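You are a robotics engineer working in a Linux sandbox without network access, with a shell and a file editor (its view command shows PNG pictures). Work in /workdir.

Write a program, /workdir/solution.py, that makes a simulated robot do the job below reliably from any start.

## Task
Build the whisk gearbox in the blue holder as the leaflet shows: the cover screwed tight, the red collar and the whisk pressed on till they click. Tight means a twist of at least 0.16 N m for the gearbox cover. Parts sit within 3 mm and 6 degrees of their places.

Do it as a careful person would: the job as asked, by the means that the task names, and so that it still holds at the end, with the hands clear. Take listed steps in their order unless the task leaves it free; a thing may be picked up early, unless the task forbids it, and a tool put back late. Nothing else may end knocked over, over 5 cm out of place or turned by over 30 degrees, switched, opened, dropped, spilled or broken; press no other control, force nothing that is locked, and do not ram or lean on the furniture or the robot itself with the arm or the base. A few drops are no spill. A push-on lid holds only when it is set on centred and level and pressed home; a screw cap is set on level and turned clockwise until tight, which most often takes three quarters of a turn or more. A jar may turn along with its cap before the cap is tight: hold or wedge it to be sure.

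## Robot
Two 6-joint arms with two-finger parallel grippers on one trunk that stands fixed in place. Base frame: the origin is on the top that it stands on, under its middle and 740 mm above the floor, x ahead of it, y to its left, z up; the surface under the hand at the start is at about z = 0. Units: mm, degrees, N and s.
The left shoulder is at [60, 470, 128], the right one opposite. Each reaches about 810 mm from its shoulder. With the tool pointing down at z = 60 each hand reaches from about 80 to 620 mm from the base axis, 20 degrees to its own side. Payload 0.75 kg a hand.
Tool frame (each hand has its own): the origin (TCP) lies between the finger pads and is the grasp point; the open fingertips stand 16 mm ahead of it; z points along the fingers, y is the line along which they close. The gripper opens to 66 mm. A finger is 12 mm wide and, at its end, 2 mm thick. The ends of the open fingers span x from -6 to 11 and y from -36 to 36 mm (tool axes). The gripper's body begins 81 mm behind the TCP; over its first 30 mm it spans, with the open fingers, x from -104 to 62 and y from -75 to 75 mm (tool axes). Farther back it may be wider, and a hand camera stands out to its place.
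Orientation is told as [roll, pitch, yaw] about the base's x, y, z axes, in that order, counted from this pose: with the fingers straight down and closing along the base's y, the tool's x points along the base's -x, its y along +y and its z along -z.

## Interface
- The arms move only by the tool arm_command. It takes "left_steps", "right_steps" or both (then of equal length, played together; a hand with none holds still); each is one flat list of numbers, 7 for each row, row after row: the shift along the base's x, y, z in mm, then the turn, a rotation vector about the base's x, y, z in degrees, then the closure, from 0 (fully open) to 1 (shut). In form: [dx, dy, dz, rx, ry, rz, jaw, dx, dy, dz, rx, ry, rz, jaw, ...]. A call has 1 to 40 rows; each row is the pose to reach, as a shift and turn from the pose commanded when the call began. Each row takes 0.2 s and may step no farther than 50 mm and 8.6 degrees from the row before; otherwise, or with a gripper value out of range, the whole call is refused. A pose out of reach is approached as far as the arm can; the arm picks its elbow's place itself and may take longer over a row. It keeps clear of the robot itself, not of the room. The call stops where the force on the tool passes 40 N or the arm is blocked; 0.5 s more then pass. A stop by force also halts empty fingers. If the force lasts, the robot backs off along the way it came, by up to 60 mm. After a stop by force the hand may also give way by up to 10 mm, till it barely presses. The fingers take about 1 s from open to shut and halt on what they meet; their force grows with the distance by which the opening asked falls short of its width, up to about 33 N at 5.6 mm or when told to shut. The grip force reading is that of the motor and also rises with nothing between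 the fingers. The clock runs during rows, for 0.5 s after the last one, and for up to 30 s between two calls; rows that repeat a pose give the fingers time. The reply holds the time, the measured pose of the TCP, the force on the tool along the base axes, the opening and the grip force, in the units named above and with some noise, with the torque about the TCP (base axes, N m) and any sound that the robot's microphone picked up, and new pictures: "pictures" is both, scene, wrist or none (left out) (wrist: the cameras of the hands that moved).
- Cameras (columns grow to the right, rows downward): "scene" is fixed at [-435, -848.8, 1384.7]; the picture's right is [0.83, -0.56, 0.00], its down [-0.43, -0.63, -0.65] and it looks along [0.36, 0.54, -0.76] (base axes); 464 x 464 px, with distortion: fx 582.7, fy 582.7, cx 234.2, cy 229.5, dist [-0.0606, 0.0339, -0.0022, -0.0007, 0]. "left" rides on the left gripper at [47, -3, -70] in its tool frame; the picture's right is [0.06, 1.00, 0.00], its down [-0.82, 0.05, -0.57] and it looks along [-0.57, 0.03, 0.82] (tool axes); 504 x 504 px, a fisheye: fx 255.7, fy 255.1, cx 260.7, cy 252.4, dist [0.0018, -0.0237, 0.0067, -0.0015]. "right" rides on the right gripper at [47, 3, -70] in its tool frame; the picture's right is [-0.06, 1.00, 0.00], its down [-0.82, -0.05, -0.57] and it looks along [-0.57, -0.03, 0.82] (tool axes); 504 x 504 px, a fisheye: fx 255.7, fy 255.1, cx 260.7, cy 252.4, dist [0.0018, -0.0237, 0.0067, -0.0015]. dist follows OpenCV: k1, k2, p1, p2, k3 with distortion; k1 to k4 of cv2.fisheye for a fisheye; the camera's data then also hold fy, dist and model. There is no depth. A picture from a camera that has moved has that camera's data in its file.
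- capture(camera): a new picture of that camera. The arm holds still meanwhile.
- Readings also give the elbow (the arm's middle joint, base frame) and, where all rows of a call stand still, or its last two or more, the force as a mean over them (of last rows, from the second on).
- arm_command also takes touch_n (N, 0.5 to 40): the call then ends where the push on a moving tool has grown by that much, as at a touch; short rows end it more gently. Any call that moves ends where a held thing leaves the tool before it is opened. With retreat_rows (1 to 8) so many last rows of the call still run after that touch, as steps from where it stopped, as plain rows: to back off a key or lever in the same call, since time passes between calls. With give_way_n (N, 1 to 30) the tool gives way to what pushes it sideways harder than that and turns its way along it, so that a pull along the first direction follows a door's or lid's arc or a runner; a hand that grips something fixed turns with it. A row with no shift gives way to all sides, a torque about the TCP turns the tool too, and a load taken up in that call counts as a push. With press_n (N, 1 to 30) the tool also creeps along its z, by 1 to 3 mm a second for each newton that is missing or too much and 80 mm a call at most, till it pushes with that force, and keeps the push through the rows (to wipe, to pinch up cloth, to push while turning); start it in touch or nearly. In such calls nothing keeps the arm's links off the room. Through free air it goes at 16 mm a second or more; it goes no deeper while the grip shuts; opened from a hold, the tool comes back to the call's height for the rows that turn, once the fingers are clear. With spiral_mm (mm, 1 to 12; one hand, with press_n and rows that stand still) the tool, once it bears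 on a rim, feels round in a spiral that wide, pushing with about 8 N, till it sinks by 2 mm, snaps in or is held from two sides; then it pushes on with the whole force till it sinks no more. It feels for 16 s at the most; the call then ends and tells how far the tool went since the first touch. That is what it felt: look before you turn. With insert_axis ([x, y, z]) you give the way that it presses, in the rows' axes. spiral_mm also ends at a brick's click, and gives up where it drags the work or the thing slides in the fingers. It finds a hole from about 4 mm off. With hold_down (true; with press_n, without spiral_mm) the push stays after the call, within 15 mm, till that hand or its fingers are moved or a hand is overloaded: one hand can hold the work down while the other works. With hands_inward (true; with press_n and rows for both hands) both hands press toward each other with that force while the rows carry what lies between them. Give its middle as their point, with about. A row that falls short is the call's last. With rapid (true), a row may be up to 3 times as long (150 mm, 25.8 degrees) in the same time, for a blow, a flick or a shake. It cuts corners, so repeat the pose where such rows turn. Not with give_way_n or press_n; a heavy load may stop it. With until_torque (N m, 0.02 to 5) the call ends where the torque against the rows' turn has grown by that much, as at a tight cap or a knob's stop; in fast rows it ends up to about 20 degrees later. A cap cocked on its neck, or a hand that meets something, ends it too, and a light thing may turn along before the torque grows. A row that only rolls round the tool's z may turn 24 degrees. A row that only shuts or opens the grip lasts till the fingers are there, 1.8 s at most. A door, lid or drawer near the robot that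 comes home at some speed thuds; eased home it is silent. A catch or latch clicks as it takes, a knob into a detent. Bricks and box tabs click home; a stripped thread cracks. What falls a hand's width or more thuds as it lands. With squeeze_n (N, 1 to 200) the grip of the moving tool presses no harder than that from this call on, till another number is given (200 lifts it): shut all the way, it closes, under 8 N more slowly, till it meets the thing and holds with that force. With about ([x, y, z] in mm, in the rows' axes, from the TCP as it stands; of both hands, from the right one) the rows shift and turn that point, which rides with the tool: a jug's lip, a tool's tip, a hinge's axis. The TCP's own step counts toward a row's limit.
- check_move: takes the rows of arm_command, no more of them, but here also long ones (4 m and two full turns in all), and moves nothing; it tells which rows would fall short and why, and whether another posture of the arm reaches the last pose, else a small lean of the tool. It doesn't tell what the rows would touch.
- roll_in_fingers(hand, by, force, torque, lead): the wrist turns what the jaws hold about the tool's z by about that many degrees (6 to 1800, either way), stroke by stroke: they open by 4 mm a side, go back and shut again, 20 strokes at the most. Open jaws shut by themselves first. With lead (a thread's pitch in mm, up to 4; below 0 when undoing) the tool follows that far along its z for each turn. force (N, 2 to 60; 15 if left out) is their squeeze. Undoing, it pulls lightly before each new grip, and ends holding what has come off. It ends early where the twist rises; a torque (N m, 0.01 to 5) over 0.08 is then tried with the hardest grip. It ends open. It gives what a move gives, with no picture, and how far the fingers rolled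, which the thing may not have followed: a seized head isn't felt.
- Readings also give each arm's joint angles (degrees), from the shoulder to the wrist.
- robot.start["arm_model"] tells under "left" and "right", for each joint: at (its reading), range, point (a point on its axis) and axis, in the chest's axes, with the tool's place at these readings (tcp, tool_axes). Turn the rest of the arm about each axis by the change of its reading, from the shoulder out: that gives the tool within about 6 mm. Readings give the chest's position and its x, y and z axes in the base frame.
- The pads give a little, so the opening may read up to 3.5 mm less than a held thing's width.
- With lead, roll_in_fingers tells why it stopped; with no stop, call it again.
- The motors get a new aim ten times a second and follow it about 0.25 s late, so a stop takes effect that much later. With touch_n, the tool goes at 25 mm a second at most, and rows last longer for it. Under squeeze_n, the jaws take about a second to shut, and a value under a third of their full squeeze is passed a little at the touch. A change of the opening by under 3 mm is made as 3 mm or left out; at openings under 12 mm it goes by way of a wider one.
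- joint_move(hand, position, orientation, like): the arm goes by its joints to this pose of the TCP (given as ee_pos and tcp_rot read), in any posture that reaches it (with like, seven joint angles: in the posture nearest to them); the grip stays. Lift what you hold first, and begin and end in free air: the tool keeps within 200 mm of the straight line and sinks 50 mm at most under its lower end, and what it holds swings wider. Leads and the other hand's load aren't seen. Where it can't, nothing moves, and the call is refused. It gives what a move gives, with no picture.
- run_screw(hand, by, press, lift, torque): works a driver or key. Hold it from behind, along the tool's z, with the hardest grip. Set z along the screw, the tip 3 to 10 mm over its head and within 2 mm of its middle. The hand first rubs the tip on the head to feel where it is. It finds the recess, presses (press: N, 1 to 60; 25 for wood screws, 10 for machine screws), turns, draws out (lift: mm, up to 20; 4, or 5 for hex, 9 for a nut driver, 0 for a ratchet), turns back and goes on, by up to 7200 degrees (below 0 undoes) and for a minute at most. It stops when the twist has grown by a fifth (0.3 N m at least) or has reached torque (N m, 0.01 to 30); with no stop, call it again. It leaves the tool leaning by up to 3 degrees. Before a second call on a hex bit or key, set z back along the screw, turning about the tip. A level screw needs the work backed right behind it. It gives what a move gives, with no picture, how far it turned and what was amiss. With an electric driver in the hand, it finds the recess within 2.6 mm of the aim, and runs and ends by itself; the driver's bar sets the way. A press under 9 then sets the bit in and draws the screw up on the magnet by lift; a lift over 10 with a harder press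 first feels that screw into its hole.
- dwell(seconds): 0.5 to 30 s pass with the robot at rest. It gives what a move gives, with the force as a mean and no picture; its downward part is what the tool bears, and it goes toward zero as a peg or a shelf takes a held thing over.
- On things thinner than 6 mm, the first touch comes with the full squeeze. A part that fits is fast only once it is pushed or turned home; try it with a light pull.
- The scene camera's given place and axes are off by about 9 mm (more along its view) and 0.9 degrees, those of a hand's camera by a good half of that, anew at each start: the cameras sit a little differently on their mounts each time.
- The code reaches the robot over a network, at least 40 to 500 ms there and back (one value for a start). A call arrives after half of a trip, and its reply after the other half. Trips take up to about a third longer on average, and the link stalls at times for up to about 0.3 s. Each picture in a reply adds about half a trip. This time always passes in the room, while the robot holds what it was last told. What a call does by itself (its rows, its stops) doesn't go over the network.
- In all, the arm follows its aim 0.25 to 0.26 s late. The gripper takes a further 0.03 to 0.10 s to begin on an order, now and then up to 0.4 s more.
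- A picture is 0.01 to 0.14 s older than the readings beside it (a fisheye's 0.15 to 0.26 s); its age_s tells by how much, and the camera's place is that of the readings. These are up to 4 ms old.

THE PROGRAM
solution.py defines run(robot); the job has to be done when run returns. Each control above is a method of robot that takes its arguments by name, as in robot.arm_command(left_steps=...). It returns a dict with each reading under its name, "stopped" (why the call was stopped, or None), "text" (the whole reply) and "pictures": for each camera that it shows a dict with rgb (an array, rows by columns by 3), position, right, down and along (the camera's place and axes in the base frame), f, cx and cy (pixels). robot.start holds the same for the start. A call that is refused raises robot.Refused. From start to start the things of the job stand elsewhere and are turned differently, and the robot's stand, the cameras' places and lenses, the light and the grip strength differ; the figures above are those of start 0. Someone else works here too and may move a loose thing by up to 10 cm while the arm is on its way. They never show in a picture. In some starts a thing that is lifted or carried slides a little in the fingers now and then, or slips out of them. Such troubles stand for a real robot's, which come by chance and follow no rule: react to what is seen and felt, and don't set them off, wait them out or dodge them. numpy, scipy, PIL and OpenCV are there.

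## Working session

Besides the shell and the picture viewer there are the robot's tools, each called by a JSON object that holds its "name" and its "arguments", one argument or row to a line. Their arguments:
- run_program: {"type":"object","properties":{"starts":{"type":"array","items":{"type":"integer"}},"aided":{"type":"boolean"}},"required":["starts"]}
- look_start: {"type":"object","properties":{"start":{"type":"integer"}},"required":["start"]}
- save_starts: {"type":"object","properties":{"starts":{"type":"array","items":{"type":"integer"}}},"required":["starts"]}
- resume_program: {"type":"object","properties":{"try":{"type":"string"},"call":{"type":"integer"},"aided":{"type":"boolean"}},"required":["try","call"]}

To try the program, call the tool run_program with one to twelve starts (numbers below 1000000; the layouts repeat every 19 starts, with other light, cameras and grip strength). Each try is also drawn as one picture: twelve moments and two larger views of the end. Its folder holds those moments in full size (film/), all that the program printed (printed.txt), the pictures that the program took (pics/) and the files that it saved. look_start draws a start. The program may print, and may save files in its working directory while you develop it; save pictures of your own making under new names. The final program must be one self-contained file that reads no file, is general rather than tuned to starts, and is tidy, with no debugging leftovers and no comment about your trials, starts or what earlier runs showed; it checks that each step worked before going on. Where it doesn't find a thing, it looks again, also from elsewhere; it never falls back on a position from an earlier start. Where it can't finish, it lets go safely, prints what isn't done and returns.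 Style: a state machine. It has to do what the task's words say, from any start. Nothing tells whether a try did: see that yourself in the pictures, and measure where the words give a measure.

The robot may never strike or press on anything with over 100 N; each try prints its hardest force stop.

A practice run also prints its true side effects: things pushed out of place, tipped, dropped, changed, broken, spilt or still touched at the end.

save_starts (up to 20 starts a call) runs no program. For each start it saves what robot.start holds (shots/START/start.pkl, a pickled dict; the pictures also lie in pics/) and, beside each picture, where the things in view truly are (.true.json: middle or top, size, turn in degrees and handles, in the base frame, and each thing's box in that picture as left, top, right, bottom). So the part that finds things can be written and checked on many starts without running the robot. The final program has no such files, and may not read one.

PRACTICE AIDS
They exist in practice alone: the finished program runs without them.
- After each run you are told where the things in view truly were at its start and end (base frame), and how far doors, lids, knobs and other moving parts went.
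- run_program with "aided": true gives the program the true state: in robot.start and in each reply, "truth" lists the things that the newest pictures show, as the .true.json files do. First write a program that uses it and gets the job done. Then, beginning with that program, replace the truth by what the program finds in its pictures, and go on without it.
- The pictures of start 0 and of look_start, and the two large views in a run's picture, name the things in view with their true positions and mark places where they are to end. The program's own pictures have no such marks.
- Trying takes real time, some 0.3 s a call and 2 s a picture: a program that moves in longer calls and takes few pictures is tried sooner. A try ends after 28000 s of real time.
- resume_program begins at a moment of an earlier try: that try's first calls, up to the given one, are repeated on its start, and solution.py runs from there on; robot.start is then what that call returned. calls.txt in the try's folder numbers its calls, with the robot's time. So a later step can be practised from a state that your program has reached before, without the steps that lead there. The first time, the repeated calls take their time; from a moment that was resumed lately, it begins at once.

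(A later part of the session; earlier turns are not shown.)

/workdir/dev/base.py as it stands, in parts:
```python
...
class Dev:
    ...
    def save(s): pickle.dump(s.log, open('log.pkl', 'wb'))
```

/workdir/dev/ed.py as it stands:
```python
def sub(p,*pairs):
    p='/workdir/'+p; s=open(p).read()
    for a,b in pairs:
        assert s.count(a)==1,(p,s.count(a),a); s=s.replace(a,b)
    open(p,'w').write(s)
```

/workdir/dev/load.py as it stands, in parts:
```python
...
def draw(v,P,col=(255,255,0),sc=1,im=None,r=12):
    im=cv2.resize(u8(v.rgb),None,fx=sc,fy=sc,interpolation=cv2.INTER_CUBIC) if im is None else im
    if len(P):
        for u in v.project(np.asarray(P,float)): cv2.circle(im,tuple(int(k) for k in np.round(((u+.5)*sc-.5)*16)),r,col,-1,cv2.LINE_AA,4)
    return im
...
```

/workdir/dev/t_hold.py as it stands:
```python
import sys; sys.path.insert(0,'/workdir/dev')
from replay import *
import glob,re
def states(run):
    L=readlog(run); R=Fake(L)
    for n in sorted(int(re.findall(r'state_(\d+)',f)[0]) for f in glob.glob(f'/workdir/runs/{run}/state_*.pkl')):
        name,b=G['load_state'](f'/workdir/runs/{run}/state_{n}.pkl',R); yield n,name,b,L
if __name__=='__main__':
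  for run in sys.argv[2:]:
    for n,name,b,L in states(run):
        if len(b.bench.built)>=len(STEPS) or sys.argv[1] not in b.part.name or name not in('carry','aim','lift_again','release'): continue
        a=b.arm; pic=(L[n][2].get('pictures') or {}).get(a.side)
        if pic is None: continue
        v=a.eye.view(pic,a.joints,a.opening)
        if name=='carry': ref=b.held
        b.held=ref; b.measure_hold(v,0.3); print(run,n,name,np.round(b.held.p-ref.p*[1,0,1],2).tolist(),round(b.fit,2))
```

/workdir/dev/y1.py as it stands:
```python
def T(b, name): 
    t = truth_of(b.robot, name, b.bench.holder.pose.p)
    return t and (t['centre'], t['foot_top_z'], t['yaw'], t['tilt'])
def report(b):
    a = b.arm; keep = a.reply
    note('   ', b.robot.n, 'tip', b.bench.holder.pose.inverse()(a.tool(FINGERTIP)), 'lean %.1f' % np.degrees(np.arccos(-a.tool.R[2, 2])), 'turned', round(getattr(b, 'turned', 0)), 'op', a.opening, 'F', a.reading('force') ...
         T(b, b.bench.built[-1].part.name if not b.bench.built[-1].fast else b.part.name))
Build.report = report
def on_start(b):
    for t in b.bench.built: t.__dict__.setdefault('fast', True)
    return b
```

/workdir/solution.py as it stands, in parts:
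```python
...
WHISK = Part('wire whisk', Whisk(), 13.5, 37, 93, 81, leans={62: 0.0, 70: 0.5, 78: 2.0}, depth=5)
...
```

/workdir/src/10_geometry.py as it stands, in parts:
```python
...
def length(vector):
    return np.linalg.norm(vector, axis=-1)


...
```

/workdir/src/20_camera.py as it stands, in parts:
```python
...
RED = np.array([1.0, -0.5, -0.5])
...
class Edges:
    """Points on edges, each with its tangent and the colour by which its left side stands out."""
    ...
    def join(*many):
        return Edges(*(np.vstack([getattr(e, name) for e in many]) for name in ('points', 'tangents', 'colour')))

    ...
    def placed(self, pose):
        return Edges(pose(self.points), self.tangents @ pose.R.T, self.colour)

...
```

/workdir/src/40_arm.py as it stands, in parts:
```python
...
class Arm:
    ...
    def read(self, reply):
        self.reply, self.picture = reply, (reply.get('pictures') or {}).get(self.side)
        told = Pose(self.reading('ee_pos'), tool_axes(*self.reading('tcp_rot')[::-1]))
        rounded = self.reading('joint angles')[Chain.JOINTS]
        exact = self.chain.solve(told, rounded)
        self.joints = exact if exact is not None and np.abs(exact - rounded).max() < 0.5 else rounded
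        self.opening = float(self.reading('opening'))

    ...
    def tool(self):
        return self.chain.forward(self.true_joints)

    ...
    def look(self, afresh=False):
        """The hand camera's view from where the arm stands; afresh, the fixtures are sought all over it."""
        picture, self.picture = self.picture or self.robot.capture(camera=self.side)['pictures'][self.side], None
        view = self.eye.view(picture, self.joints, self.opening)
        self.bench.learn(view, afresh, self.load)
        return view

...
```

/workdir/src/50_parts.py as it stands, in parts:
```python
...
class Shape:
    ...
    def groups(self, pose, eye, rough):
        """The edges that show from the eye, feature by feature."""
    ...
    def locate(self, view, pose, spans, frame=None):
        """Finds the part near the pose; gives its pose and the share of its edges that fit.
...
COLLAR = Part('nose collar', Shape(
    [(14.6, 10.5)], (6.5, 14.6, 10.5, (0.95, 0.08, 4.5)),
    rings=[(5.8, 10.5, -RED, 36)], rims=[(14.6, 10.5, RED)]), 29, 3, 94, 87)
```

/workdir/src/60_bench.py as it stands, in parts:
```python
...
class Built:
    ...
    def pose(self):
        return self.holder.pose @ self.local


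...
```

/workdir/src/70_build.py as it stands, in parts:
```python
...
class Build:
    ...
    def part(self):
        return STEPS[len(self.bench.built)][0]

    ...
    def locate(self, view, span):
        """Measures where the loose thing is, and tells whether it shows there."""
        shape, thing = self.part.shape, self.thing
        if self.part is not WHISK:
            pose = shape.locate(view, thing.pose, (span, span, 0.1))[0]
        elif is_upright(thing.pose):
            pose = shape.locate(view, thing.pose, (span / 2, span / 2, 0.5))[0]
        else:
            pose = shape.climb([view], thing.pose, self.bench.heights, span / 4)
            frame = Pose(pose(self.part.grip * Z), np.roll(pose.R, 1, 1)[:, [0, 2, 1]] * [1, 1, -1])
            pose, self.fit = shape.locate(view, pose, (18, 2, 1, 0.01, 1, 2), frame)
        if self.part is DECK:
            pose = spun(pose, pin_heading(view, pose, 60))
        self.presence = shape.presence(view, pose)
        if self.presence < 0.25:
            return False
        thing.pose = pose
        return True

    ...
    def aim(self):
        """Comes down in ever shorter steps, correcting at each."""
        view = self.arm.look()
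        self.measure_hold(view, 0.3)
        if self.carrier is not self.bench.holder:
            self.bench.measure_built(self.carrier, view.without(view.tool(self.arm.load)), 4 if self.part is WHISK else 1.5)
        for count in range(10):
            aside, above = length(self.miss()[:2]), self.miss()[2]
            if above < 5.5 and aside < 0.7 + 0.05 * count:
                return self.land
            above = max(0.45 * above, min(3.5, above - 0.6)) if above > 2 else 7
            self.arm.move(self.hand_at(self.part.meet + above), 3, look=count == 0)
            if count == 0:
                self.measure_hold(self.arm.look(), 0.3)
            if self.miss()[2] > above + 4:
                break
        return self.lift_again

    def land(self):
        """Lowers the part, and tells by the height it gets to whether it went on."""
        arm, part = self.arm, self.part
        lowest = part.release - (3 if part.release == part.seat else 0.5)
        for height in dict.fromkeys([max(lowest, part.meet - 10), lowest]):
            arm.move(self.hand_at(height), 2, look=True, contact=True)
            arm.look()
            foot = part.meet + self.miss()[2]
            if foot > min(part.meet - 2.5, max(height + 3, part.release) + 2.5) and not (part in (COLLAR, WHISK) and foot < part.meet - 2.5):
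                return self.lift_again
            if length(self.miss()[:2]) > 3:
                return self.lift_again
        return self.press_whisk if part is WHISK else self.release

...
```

View /workdir/v/a.png

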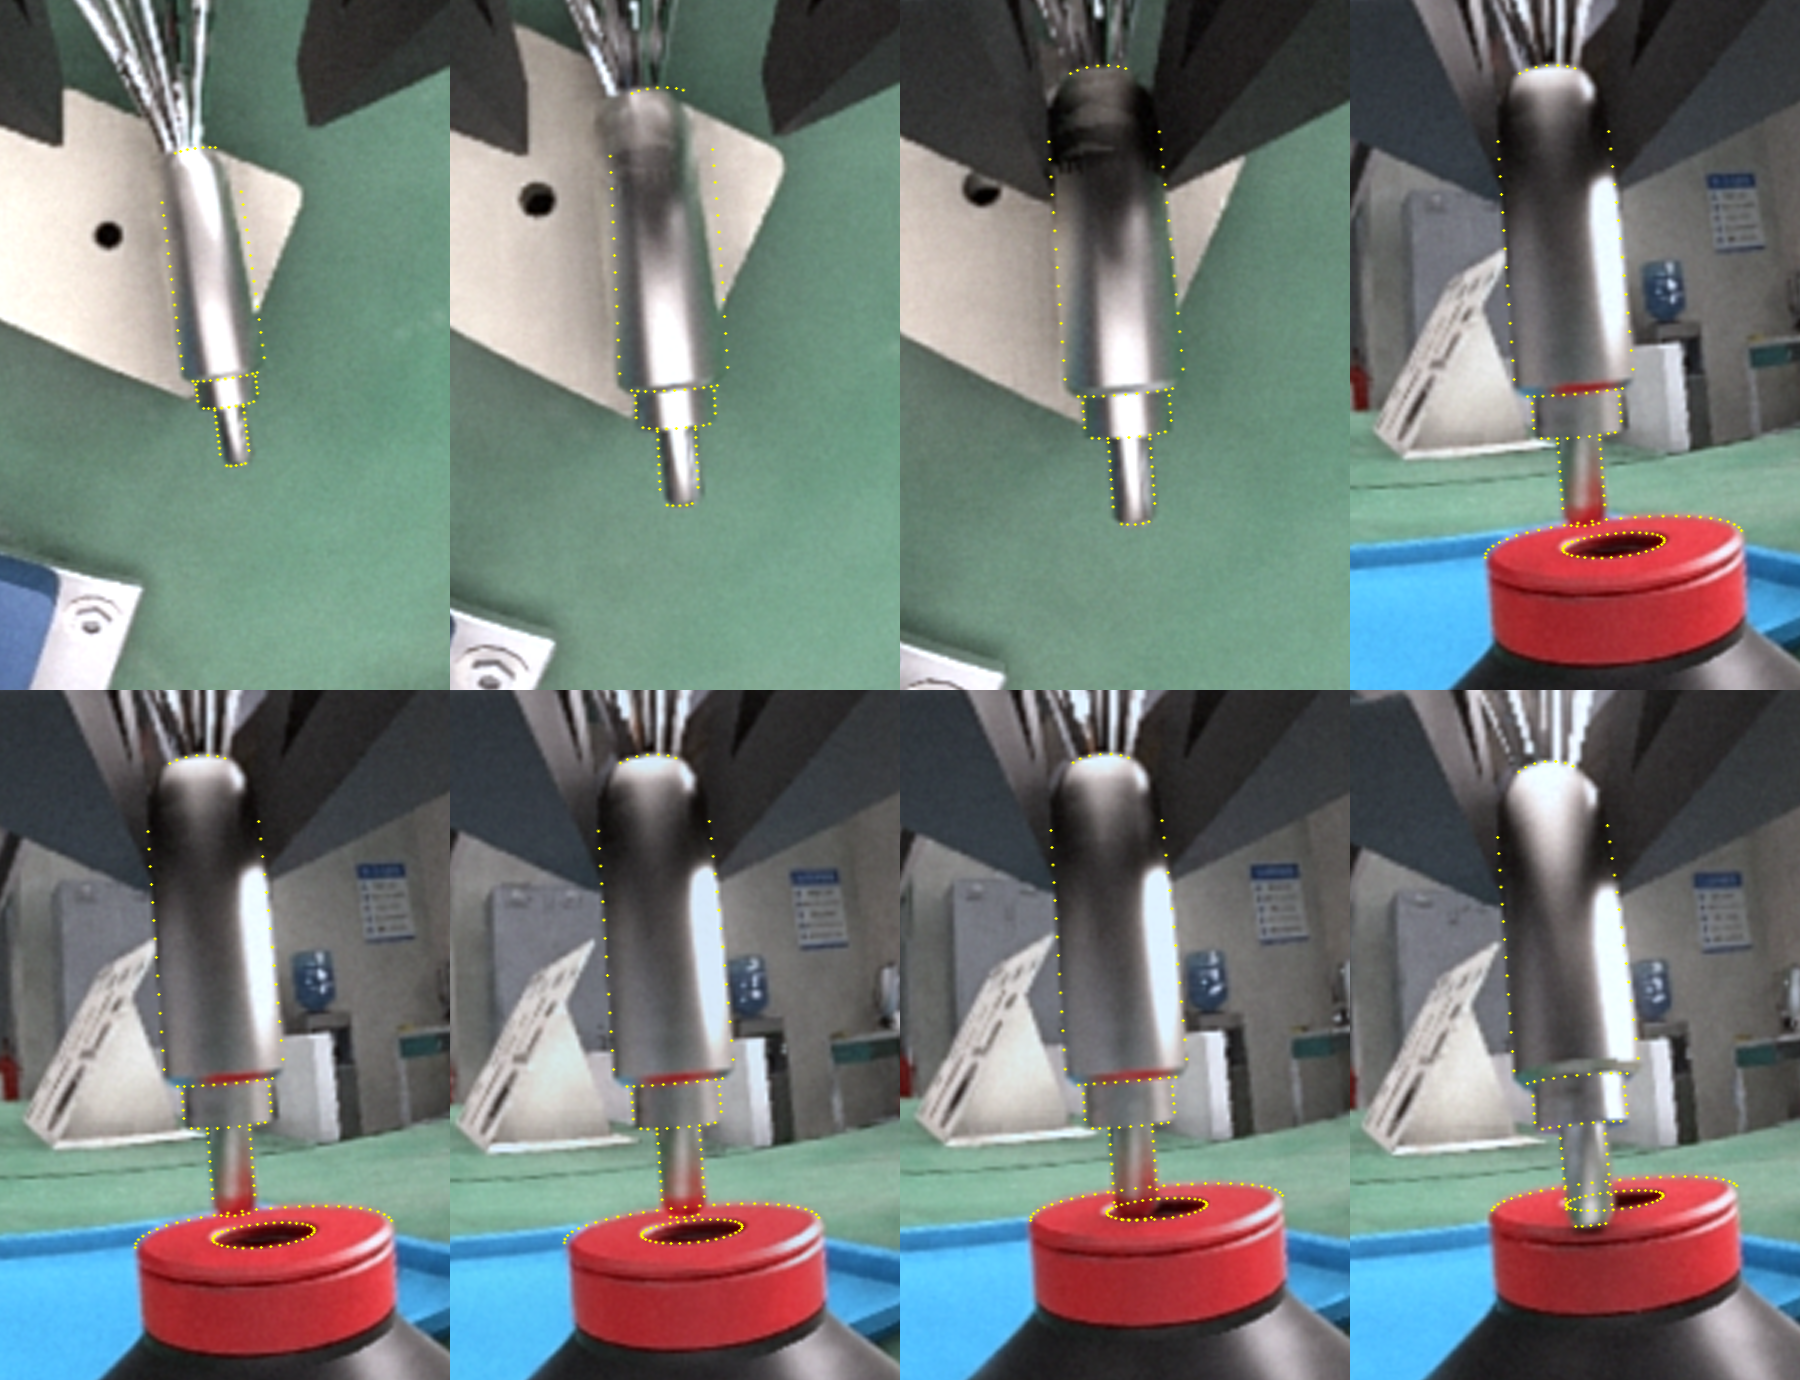

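```bash
cd /workdir; python - <<'E'
import sys; sys.path.insert(0,'dev')
from ed import sub
sub('src/50_parts.py',("rings=[(5.8, 10.5, -RED, 36)], rims=[(14.6, 10.5, RED)])","rings=[(5.8, 10.5, -RED, 36)], rims=[(14.6, 10.2, RED)], walls=[(14.6, 0, 8.5, RED)])"))
sub('src/60_bench.py',("shape.locate(view, thing.pose, (span, span, 0.1))[0]","shape.locate(view, thing.pose, (span, span, 1 if thing.part is COLLAR else 0.1))[0]"))
sub('src/70_build.py',("[max(lowest, part.meet - 10), lowest]","[max(lowest, part.meet - (7 if part is WHISK else 10)), lowest]"),
("4 if self.part is WHISK else 1.5","2.5 if self.part is WHISK else 1.5"))
sub('dev/y1.py',("    return b\n","    if b.bench.built[-1].part is COLLAR and b.bench.built[-1].fast: b.bench.built[-1].local.p[2] = 86\n    return b\n"))
E
python /tmp/a.py | grep collar; dev/build.sh trace y1
```

```text
   collar [-0.5 -1.3 -0.1] 0.9153481204171998 miss [-2.9  1.4  6.4]
   collar [-0.6 -1.7 -0. ] 0.9362148775204637 miss [-1.4 -0.7  5.9]
   collar [-0.9 -1.9  0.1] 0.8469459361004872 miss [-3.5 -2.8  3.5]
   collar [-1.5 -2.1  0.1] 0.8564113435417604 miss [-6.5 -8.7  3.1]
1777 solution.py
```

{"name": "resume_program", "arguments": {
  "try": "027_start0",
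  "call": 297,
  "aided": true
}}

```text
start 0: the program ran to its end; ended at 822 s after 45 calls; force stops 0; side effects: gb collar is still touched; gb whisk is still touched; picture: runs/028_start0/film.png
truly, at the start (base frame, mm): brass pinion middle [438.0, 190.0, 9.0], turned 21.0 degrees; yellow bell gear middle [124.0, -207.0, 17.0], turned -64.0 degrees; pin deck middle [168.0, -297.0, 17.0], turned -64.0 degrees; spindle gear middle [210.0, -165.0, 24.0], turned -64.0 degrees; brass bush middle [348.0, 318.0, 9.0], turned -83.0 degrees; spindle bearing middle [356.0, 253.0, 8.0], turned -83.0 degrees; white planet gear middle [225.0, 304.0, 9.0], turned -83.0 degrees; black planet gear middle [287.0, 311.0, 9.0], turned -83.0 degrees; white planet gear middle [233.0, 239.0, 9.0], turned -83.0 degrees; black planet gear middle [294.0, 246.0, 9.0], turned -83.0 degrees; white planet gear middle [240.0, 174.0, 9.0], turned -83.0 degrees; black planet gear middle [302.0, 182.0, 9.0], turned -83.0 degrees; gearbox cover middle [254.0, -255.0, 38.0], turned -64.0 degrees; nose collar middle [363.0, 189.0, 9.0], turned -83.0 degrees; wire whisk middle [388.0, -29.0, 23.0], turned -51.0 degrees; blue gear tray middle [294.0, 246.0, 8.0], turned -83.0 degrees
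truly, at the end (base frame, mm): spindle gear middle [250.0, 10.0, 72.0], turned -80.0 degrees; gearbox cover middle [250.0, 10.0, 60.0], turned -50.0 degrees; nose collar middle [250.0, 10.0, 91.0], turned -129.0 degrees; wire whisk middle [248.0, 7.0, 154.0], turned -105.0 degrees; gear base middle [250.0, 10.0, 26.0], turned -90.0 degrees; whisk block middle [364.0, 13.0, 9.0], turned -98.0 degrees; blue gear tray middle [294.0, 246.0, 8.0], turned -83.0 degrees; white gear tray middle [187.0, -232.0, 8.0], turned -64.0 degrees; leaflet middle [603.0, 83.0, 133.0], turned -95.0 degrees
solution.py:1728: RuntimeWarning: invalid value encountered in arccos
  s += f' miss{b.miss()} held{b.held.p} tilt{np.degrees(np.arccos((a.tool @ b.held).R[2, 2])):.1f}'
```

```bash
cd /workdir; cut -c1-400 runs/028_start0/out.txt
```

```text
   4 t 742.4 approach   wire whisk   r op 31.4 F[-10.5 -13.6  -1. ] at[330.8 -64.6  27.2] lean15 fit0.61 presence0.46 TRUE[388.0, -29.0, 23.0] z[-8.0, 55.0] tilt94 yaw-51.0 
   7 t 748.7 grasp      wire whisk   r op 12.5 F[ 9.5 11.8 -0.2] at[330.8 -64.5  27. ] lean15 held[31.4 -0.1 16.5] fit0.65 presence0.44 TRUE[389.0, -33.0, 24.0] z[-8.0, 55.0] tilt94 yaw-54.0 
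  11 t 759.7 carry      wire whisk   r op 12.5 F[0.9 0.7 4.1] miss[ 0.5 -0.2 16.1] held[31.4 -0.1 16.5] tilt0.4  TRUE[251.0, 11.0, 180.0] z[109.0, 250.0] tilt2 yaw-104.0 
  14 t 764.1 aim        wire whisk   r op 12.5 F[-1.5 -6.5  3.1] miss[0.2 0.2 2.6] held[31.1 -0.2 16.8] tilt0.1 fit0.77 TRUE[250.0, 10.0, 165.0] z[95.0, 236.0] tilt3 yaw-104.0 
  15 t 766.1 land       wire whisk   r op 12.5 F[-0.3 -0.9  8.6] miss[ 0.1  2.  -0.7] held[31.1 -0.2 16.8] tilt0.9  TRUE[249.0, 11.0, 162.0] z[92.0, 233.0] tilt2 yaw-105.0 
  16 t 768.1 lift_again wire whisk   r op 12.5 F[ 0.3  0.9 -7.6] miss[ 0.9  0.3 17.6] held[31.1 -0.2 16.8] tilt0.4  TRUE[251.0, 10.0, 180.0] z[109.0, 251.0] tilt2 yaw-105.0 
  19 t 772.4 aim        wire whisk   r op 12.5 F[ 0.   1.3 -0.3] miss[-0.5 -0.5  1. ] held[30.8 -0.4 17.4] tilt0.5 fit0.80 TRUE[250.0, 10.0, 164.0] z[93.0, 235.0] tilt4 yaw-105.0 
  20 t 774.4 land       wire whisk   r op 12.5 F[0.1 0.2 6.3] miss[ 0.7  0.9 -0.8] held[30.8 -0.4 17.4] tilt0.8  TRUE[250.0, 10.0, 162.0] z[91.0, 233.0] tilt3 yaw-104.0 
  21 t 776.4 lift_again wire whisk   r op 12.5 F[ 1.   0.6 -7.5] miss[ 1.   0.8 17.6] held[30.8 -0.4 17.4] tilt0.7  TRUE[251.0, 10.0, 180.0] z[110.0, 251.0] tilt3 yaw-105.0 
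  24 t 780.8 aim        wire whisk   r op 12.5 F[-2.3 -4.9  1.4] miss[-0.2  0.1  3.1] held[30.7 -0.4 17.8] tiltnan fit0.73 TRUE[250.0, 10.0, 165.0] z[94.0, 237.0] tilt4 yaw-105.0 
  25 t 783.0 land       wire whisk   r op 12.5 F[-0.6 -0.7  8. ] miss[ 0.8  1.  -0.6] held[30.7 -0.4 17.8] tilt0.8  TRUE[250.0, 10.0, 162.0] z[91.0, 233.0] tilt3 yaw-104.0 
  26 t 785.1 lift_again wire whisk   r op 12.5 F[ 0.8  0.  -7.1] miss[ 0.5  0.2 17. ] held[30.7 -0.4 17.8] tilt0.4  TRUE[250.0, 10.0, 179.0] z[108.0, 250.0] tilt3 yaw-105.0 
  28 t 788.3 aim        wire whisk   r op 12.5 F[-0.4 -0.6  4.4] miss[-0.5 -0.4  2.7] held[30.8 -0.1 17.3] tilt0.1 fit0.75 TRUE[249.0, 10.0, 166.0] z[95.0, 237.0] tilt3 yaw-104.0 
  29 t 790.3 land       wire whisk   r op 12.5 F[-0.3 -1.1  8. ] miss[ 0.6  1.  -1. ] held[30.8 -0.1 17.3] tilt0.9  TRUE[250.0, 10.0, 162.0] z[92.0, 233.0] tilt2 yaw-104.0 
  30 t 792.3 lift_again wire whisk   r op 12.5 F[ 0.7  0.  -7. ] miss[ 0.2  0.3 15.9] held[30.8 -0.1 17.3] tilt0.4  TRUE[249.0, 10.0, 179.0] z[108.0, 250.0] tilt3 yaw-105.0 
  36 t 799.8 aim        wire whisk   r op 12.5 F[ 0.  -1.8  3.4] miss[ 0.6 -0.5  1.1] held[32.4  0.  14. ] tilt0.1 fit0.65 TRUE[251.0, 10.0, 165.0] z[95.0, 235.0] tilt1 yaw-105.0 
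  38 t 804.3 land       wire whisk   r op 12.5 F[-0.8 -3.2  9.7] miss[ 0.9  1.6 -7.4] held[32.4  0.  14. ] tilt1.2  TRUE[250.0, 11.0, 157.0] z[87.0, 227.0] tilt1 yaw-105.0 
    39 tip [  1.8   3.8 113.2] lean 79.3 turned 1095 op 12.5 F [2.5 8.  2.1] M [0.11, 0.02, -0.06]  ([249.0, 9.0, 157.0], [87.0, 227.0], -104.0, 0)
    40 tip [  3.2   5.8 111.1] lean 79.6 turned 1095 op 12.5 F [-0.2 -2.6 12.1] M [0.28, -0.26, -0.02]  ([251.0, 12.0, 155.0], [85.0, 225.0], -105.0, 1)
    41 tip [  2.1   3.2 111.2] lean 79.1 turned 1095 op 12.5 F [ 2.4  6.9 10.4] M [-0.02, 0.08, 0.08]  ([249.0, 8.0, 155.0], [86.0, 225.0], -105.0, 0)
    42 tip [  2.9   5.1 106. ] lean 79.2 turned 1095 op 12.5 F [-0.4  2.  19. ] M [0.15, -0.06, -0.08]  ([250.0, 10.0, 155.0], [85.0, 225.0], -105.0, 1)
    43 tip [  1.3   1.4 105.8] lean 78.5 turned 1095 op 12.5 F [ 2.8  8.  14.9] M [0.15, -0.07, 0.05]  ([248.0, 5.0, 155.0], [84.0, 226.0], -106.0, 3)
    44 tip [  2.4   3.5 100.6] lean 78.3 turned 1095 op 12.5 F [-0.2  0.5 24.3] M [0.23, -0.07, -0.04]  ([248.0, 7.0, 154.0], [84.0, 225.0], -105.0, 3)
REFUSED arm_command row 1 steps farther than a row can; nothing moved
Traceback (most recent call last):
  File "solution.py", line 1751, in run
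    state = state(); tell(b, robot, name)
  File "solution.py", line 1546, in press_whisk
    self.press(self.hand_at(WHISK.seat))
    ~~~~~~~~~~^^^^^^^^^^^^^^^^^^^^^^^^^^
  File "solution.py", line 1650, in press
    arm.follow([goal] * 9, look=True, contact=True, push=push)
    ~~~~~~~~~~^^^^^^^^^^^^^^^^^^^^^^^^^^^^^^^^^^^^^^^^^^^^^^^^
  File "solution.py", line 1761, in _traced_follow
    _follow(self, poses, **k); self.last_error = poses[-1].gap(self.tool)
    ~~~~~~~^^^^^^^^^^^^^^^^^^
  File "solution.py", line 717, in follow
    self.read(self.robot.arm_command(**self.steps(rows), pictures='wrist' if look else 'none', **options))
              ~~~~~~~~~~~~~~~~~~~~~~^^^^^^^^^^^^^^^^^^^^^^^^^^^^^^^^^^^^^^^^^^^^^^^^^^^^^^^^^^^^^^^^^^^^^
  File "solution.py", line 1684, in call
    try: o = fn(**k)
             ~~^^^^^
Refused: row 1 steps farther than a row can; nothing moved
```

```bash
cd /workdir
cat > /tmp/a.py <<'E'
import sys; sys.path.insert(0,'/workdir/dev')
from replay import *
from t_hold import states
ims=[]
for n,name,b,L in states('028_start0'):
    if n not in (7,26,38): continue
    a=b.arm; a.read(L[n][2]); a.picture=L[n][2]['pictures']['right']; v=a.look(); pose=a.tool@b.held
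    pts=np.vstack([Edges.join(*WHISK.shape.groups(pose,v.pose.p,False)).points,pose([[0,0,139]]),WHISK.shape.wires.placed(pose).points[np.abs(WHISK.shape.wires.points[:,1])>.9*length(WHISK.shape.wires.points[:,:2])]])
    im=draw(v,pts,sc=3,r=14)[::-1,::-1][:1150,450:1030]; ims.append(im)
from PIL import Image; Image.fromarray(np.hstack(ims)).save('v/a.png')
E
python /tmp/a.py
```

```text
(no output)
```

View /workdir/v/a.png

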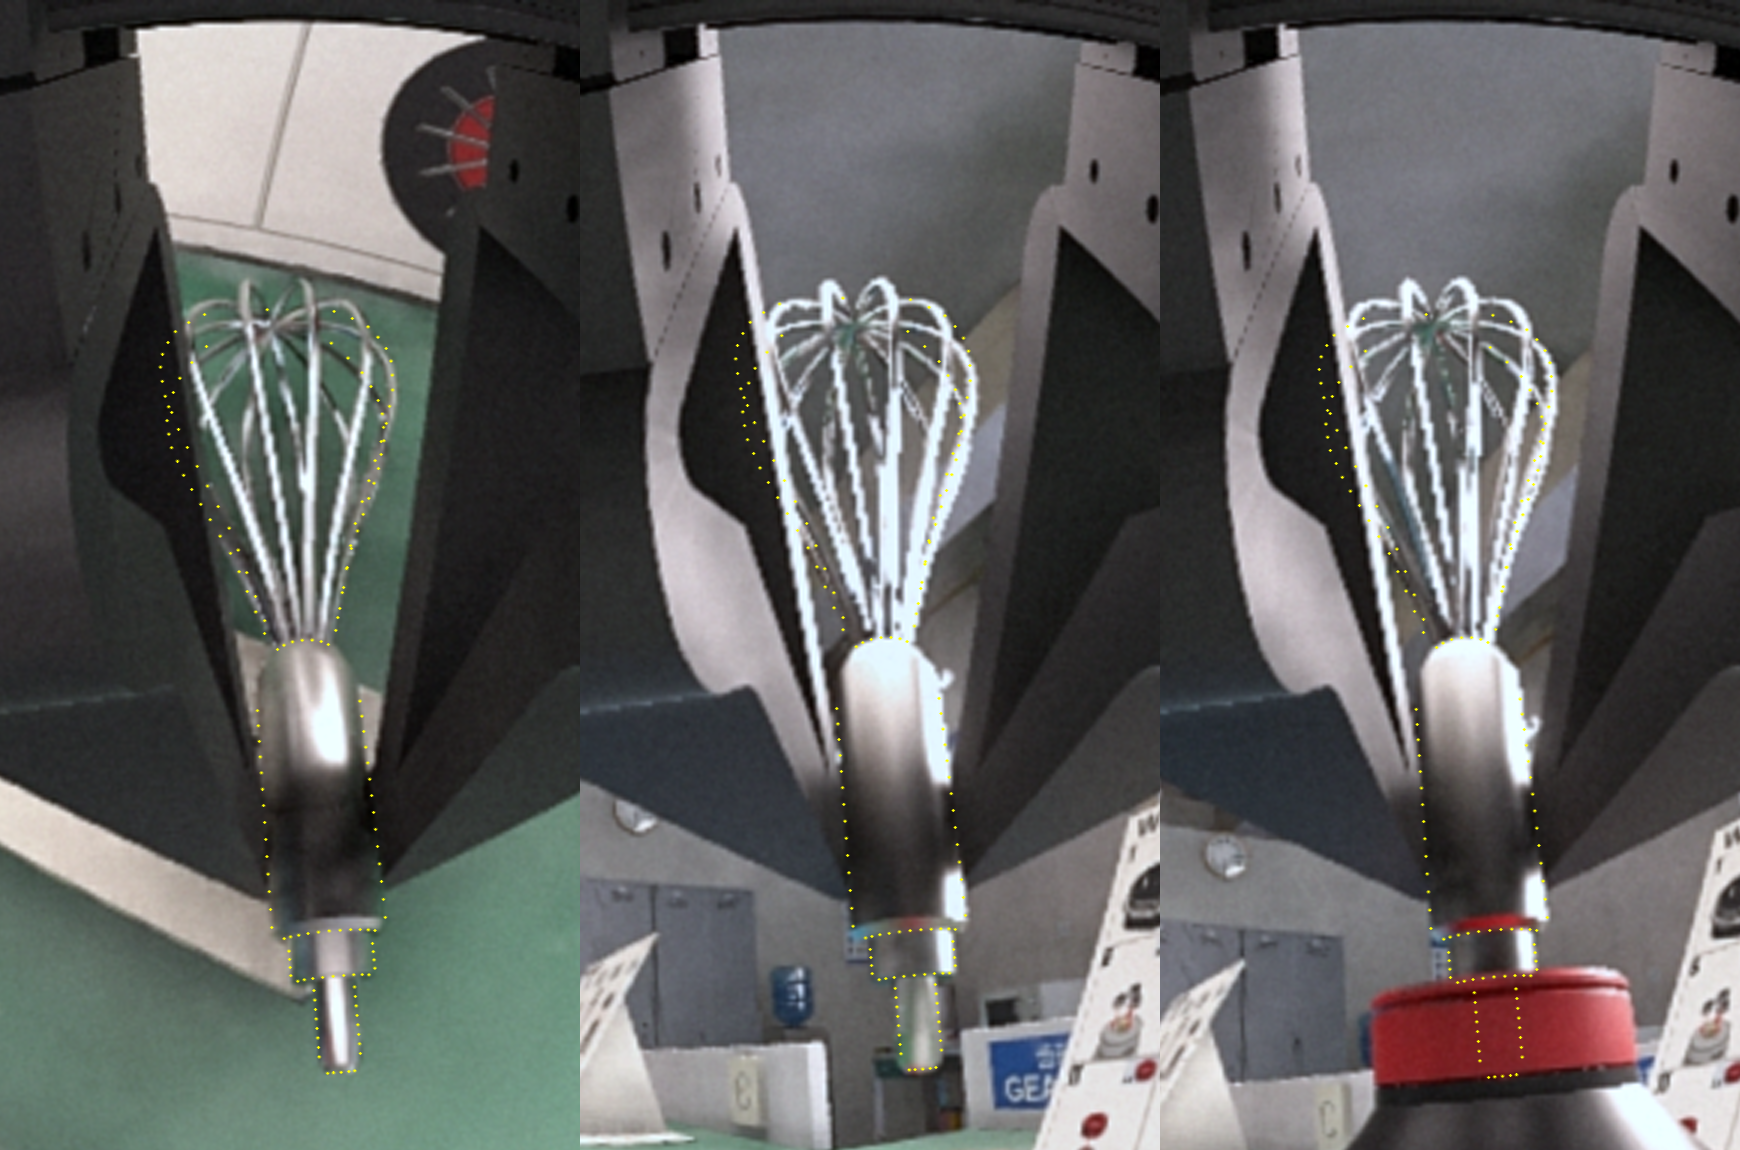

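```bash
cd /workdir; wc -l src/*.py dev/*.py; cat dev/build.sh
```

```text
   173 src/10_geometry.py
   189 src/20_camera.py
   239 src/30_calibration.py
   187 src/40_arm.py
    79 src/45_map.py
   167 src/50_parts.py
    98 src/55_whisk.py
   142 src/60_bench.py
   378 src/70_build.py
    73 dev/ba.py
    32 dev/ba2.py
    44 dev/ba3.py
    32 dev/base.py
    32 dev/cam.py
    18 dev/e1.py
    33 dev/e2.py
    26 dev/e3.py
    45 dev/e4.py
    35 dev/e5.py
     5 dev/ed.py
    45 dev/edges.py
    36 dev/fing.py
    29 dev/hook.py
    33 dev/kin.py
    30 dev/load.py
    26 dev/model.py
    19 dev/mot.py
    20 dev/plot.py
    43 dev/replay.py
    14 dev/sheet.py
    29 dev/t_cal.py
    31 dev/t_col.py
    26 dev/t_cov.py
    28 dev/t_dim.py
    13 dev/t_dim2.py
     6 dev/t_find.py
    16 dev/t_hold.py
    11 dev/t_lay.py
    17 dev/t_map.py
     9 dev/t_mot.py
    21 dev/t_mot2.py
    13 dev/t_mot3.py
    18 dev/t_parts.py
    14 dev/t_tint.py
     4 dev/t_tray.py
    63 dev/trace.py
    78 dev/x1.py
    24 dev/x2.py
    11 dev/x3.py
    36 dev/x4.py
    15 dev/x5.py
    12 dev/y1.py
  2817 total
#!/bin/bash
# build.sh [extra dev files...] : src/*.py + hooks + extras -> solution.py
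cd /workdir; python - "$@" <<'PY'
import sys,glob
parts=[open(f).read().strip('\n') for f in sorted(glob.glob('src/*.py'))]
if len(sys.argv)>1: parts+=[open('dev/'+f+'.py').read().strip('\n') for f in ['hook']+sys.argv[1:]]
open('solution.py','w').write('\n\n\n'.join(parts)+'\n')
PY
python -m py_compile solution.py && wc -l solution.py
```

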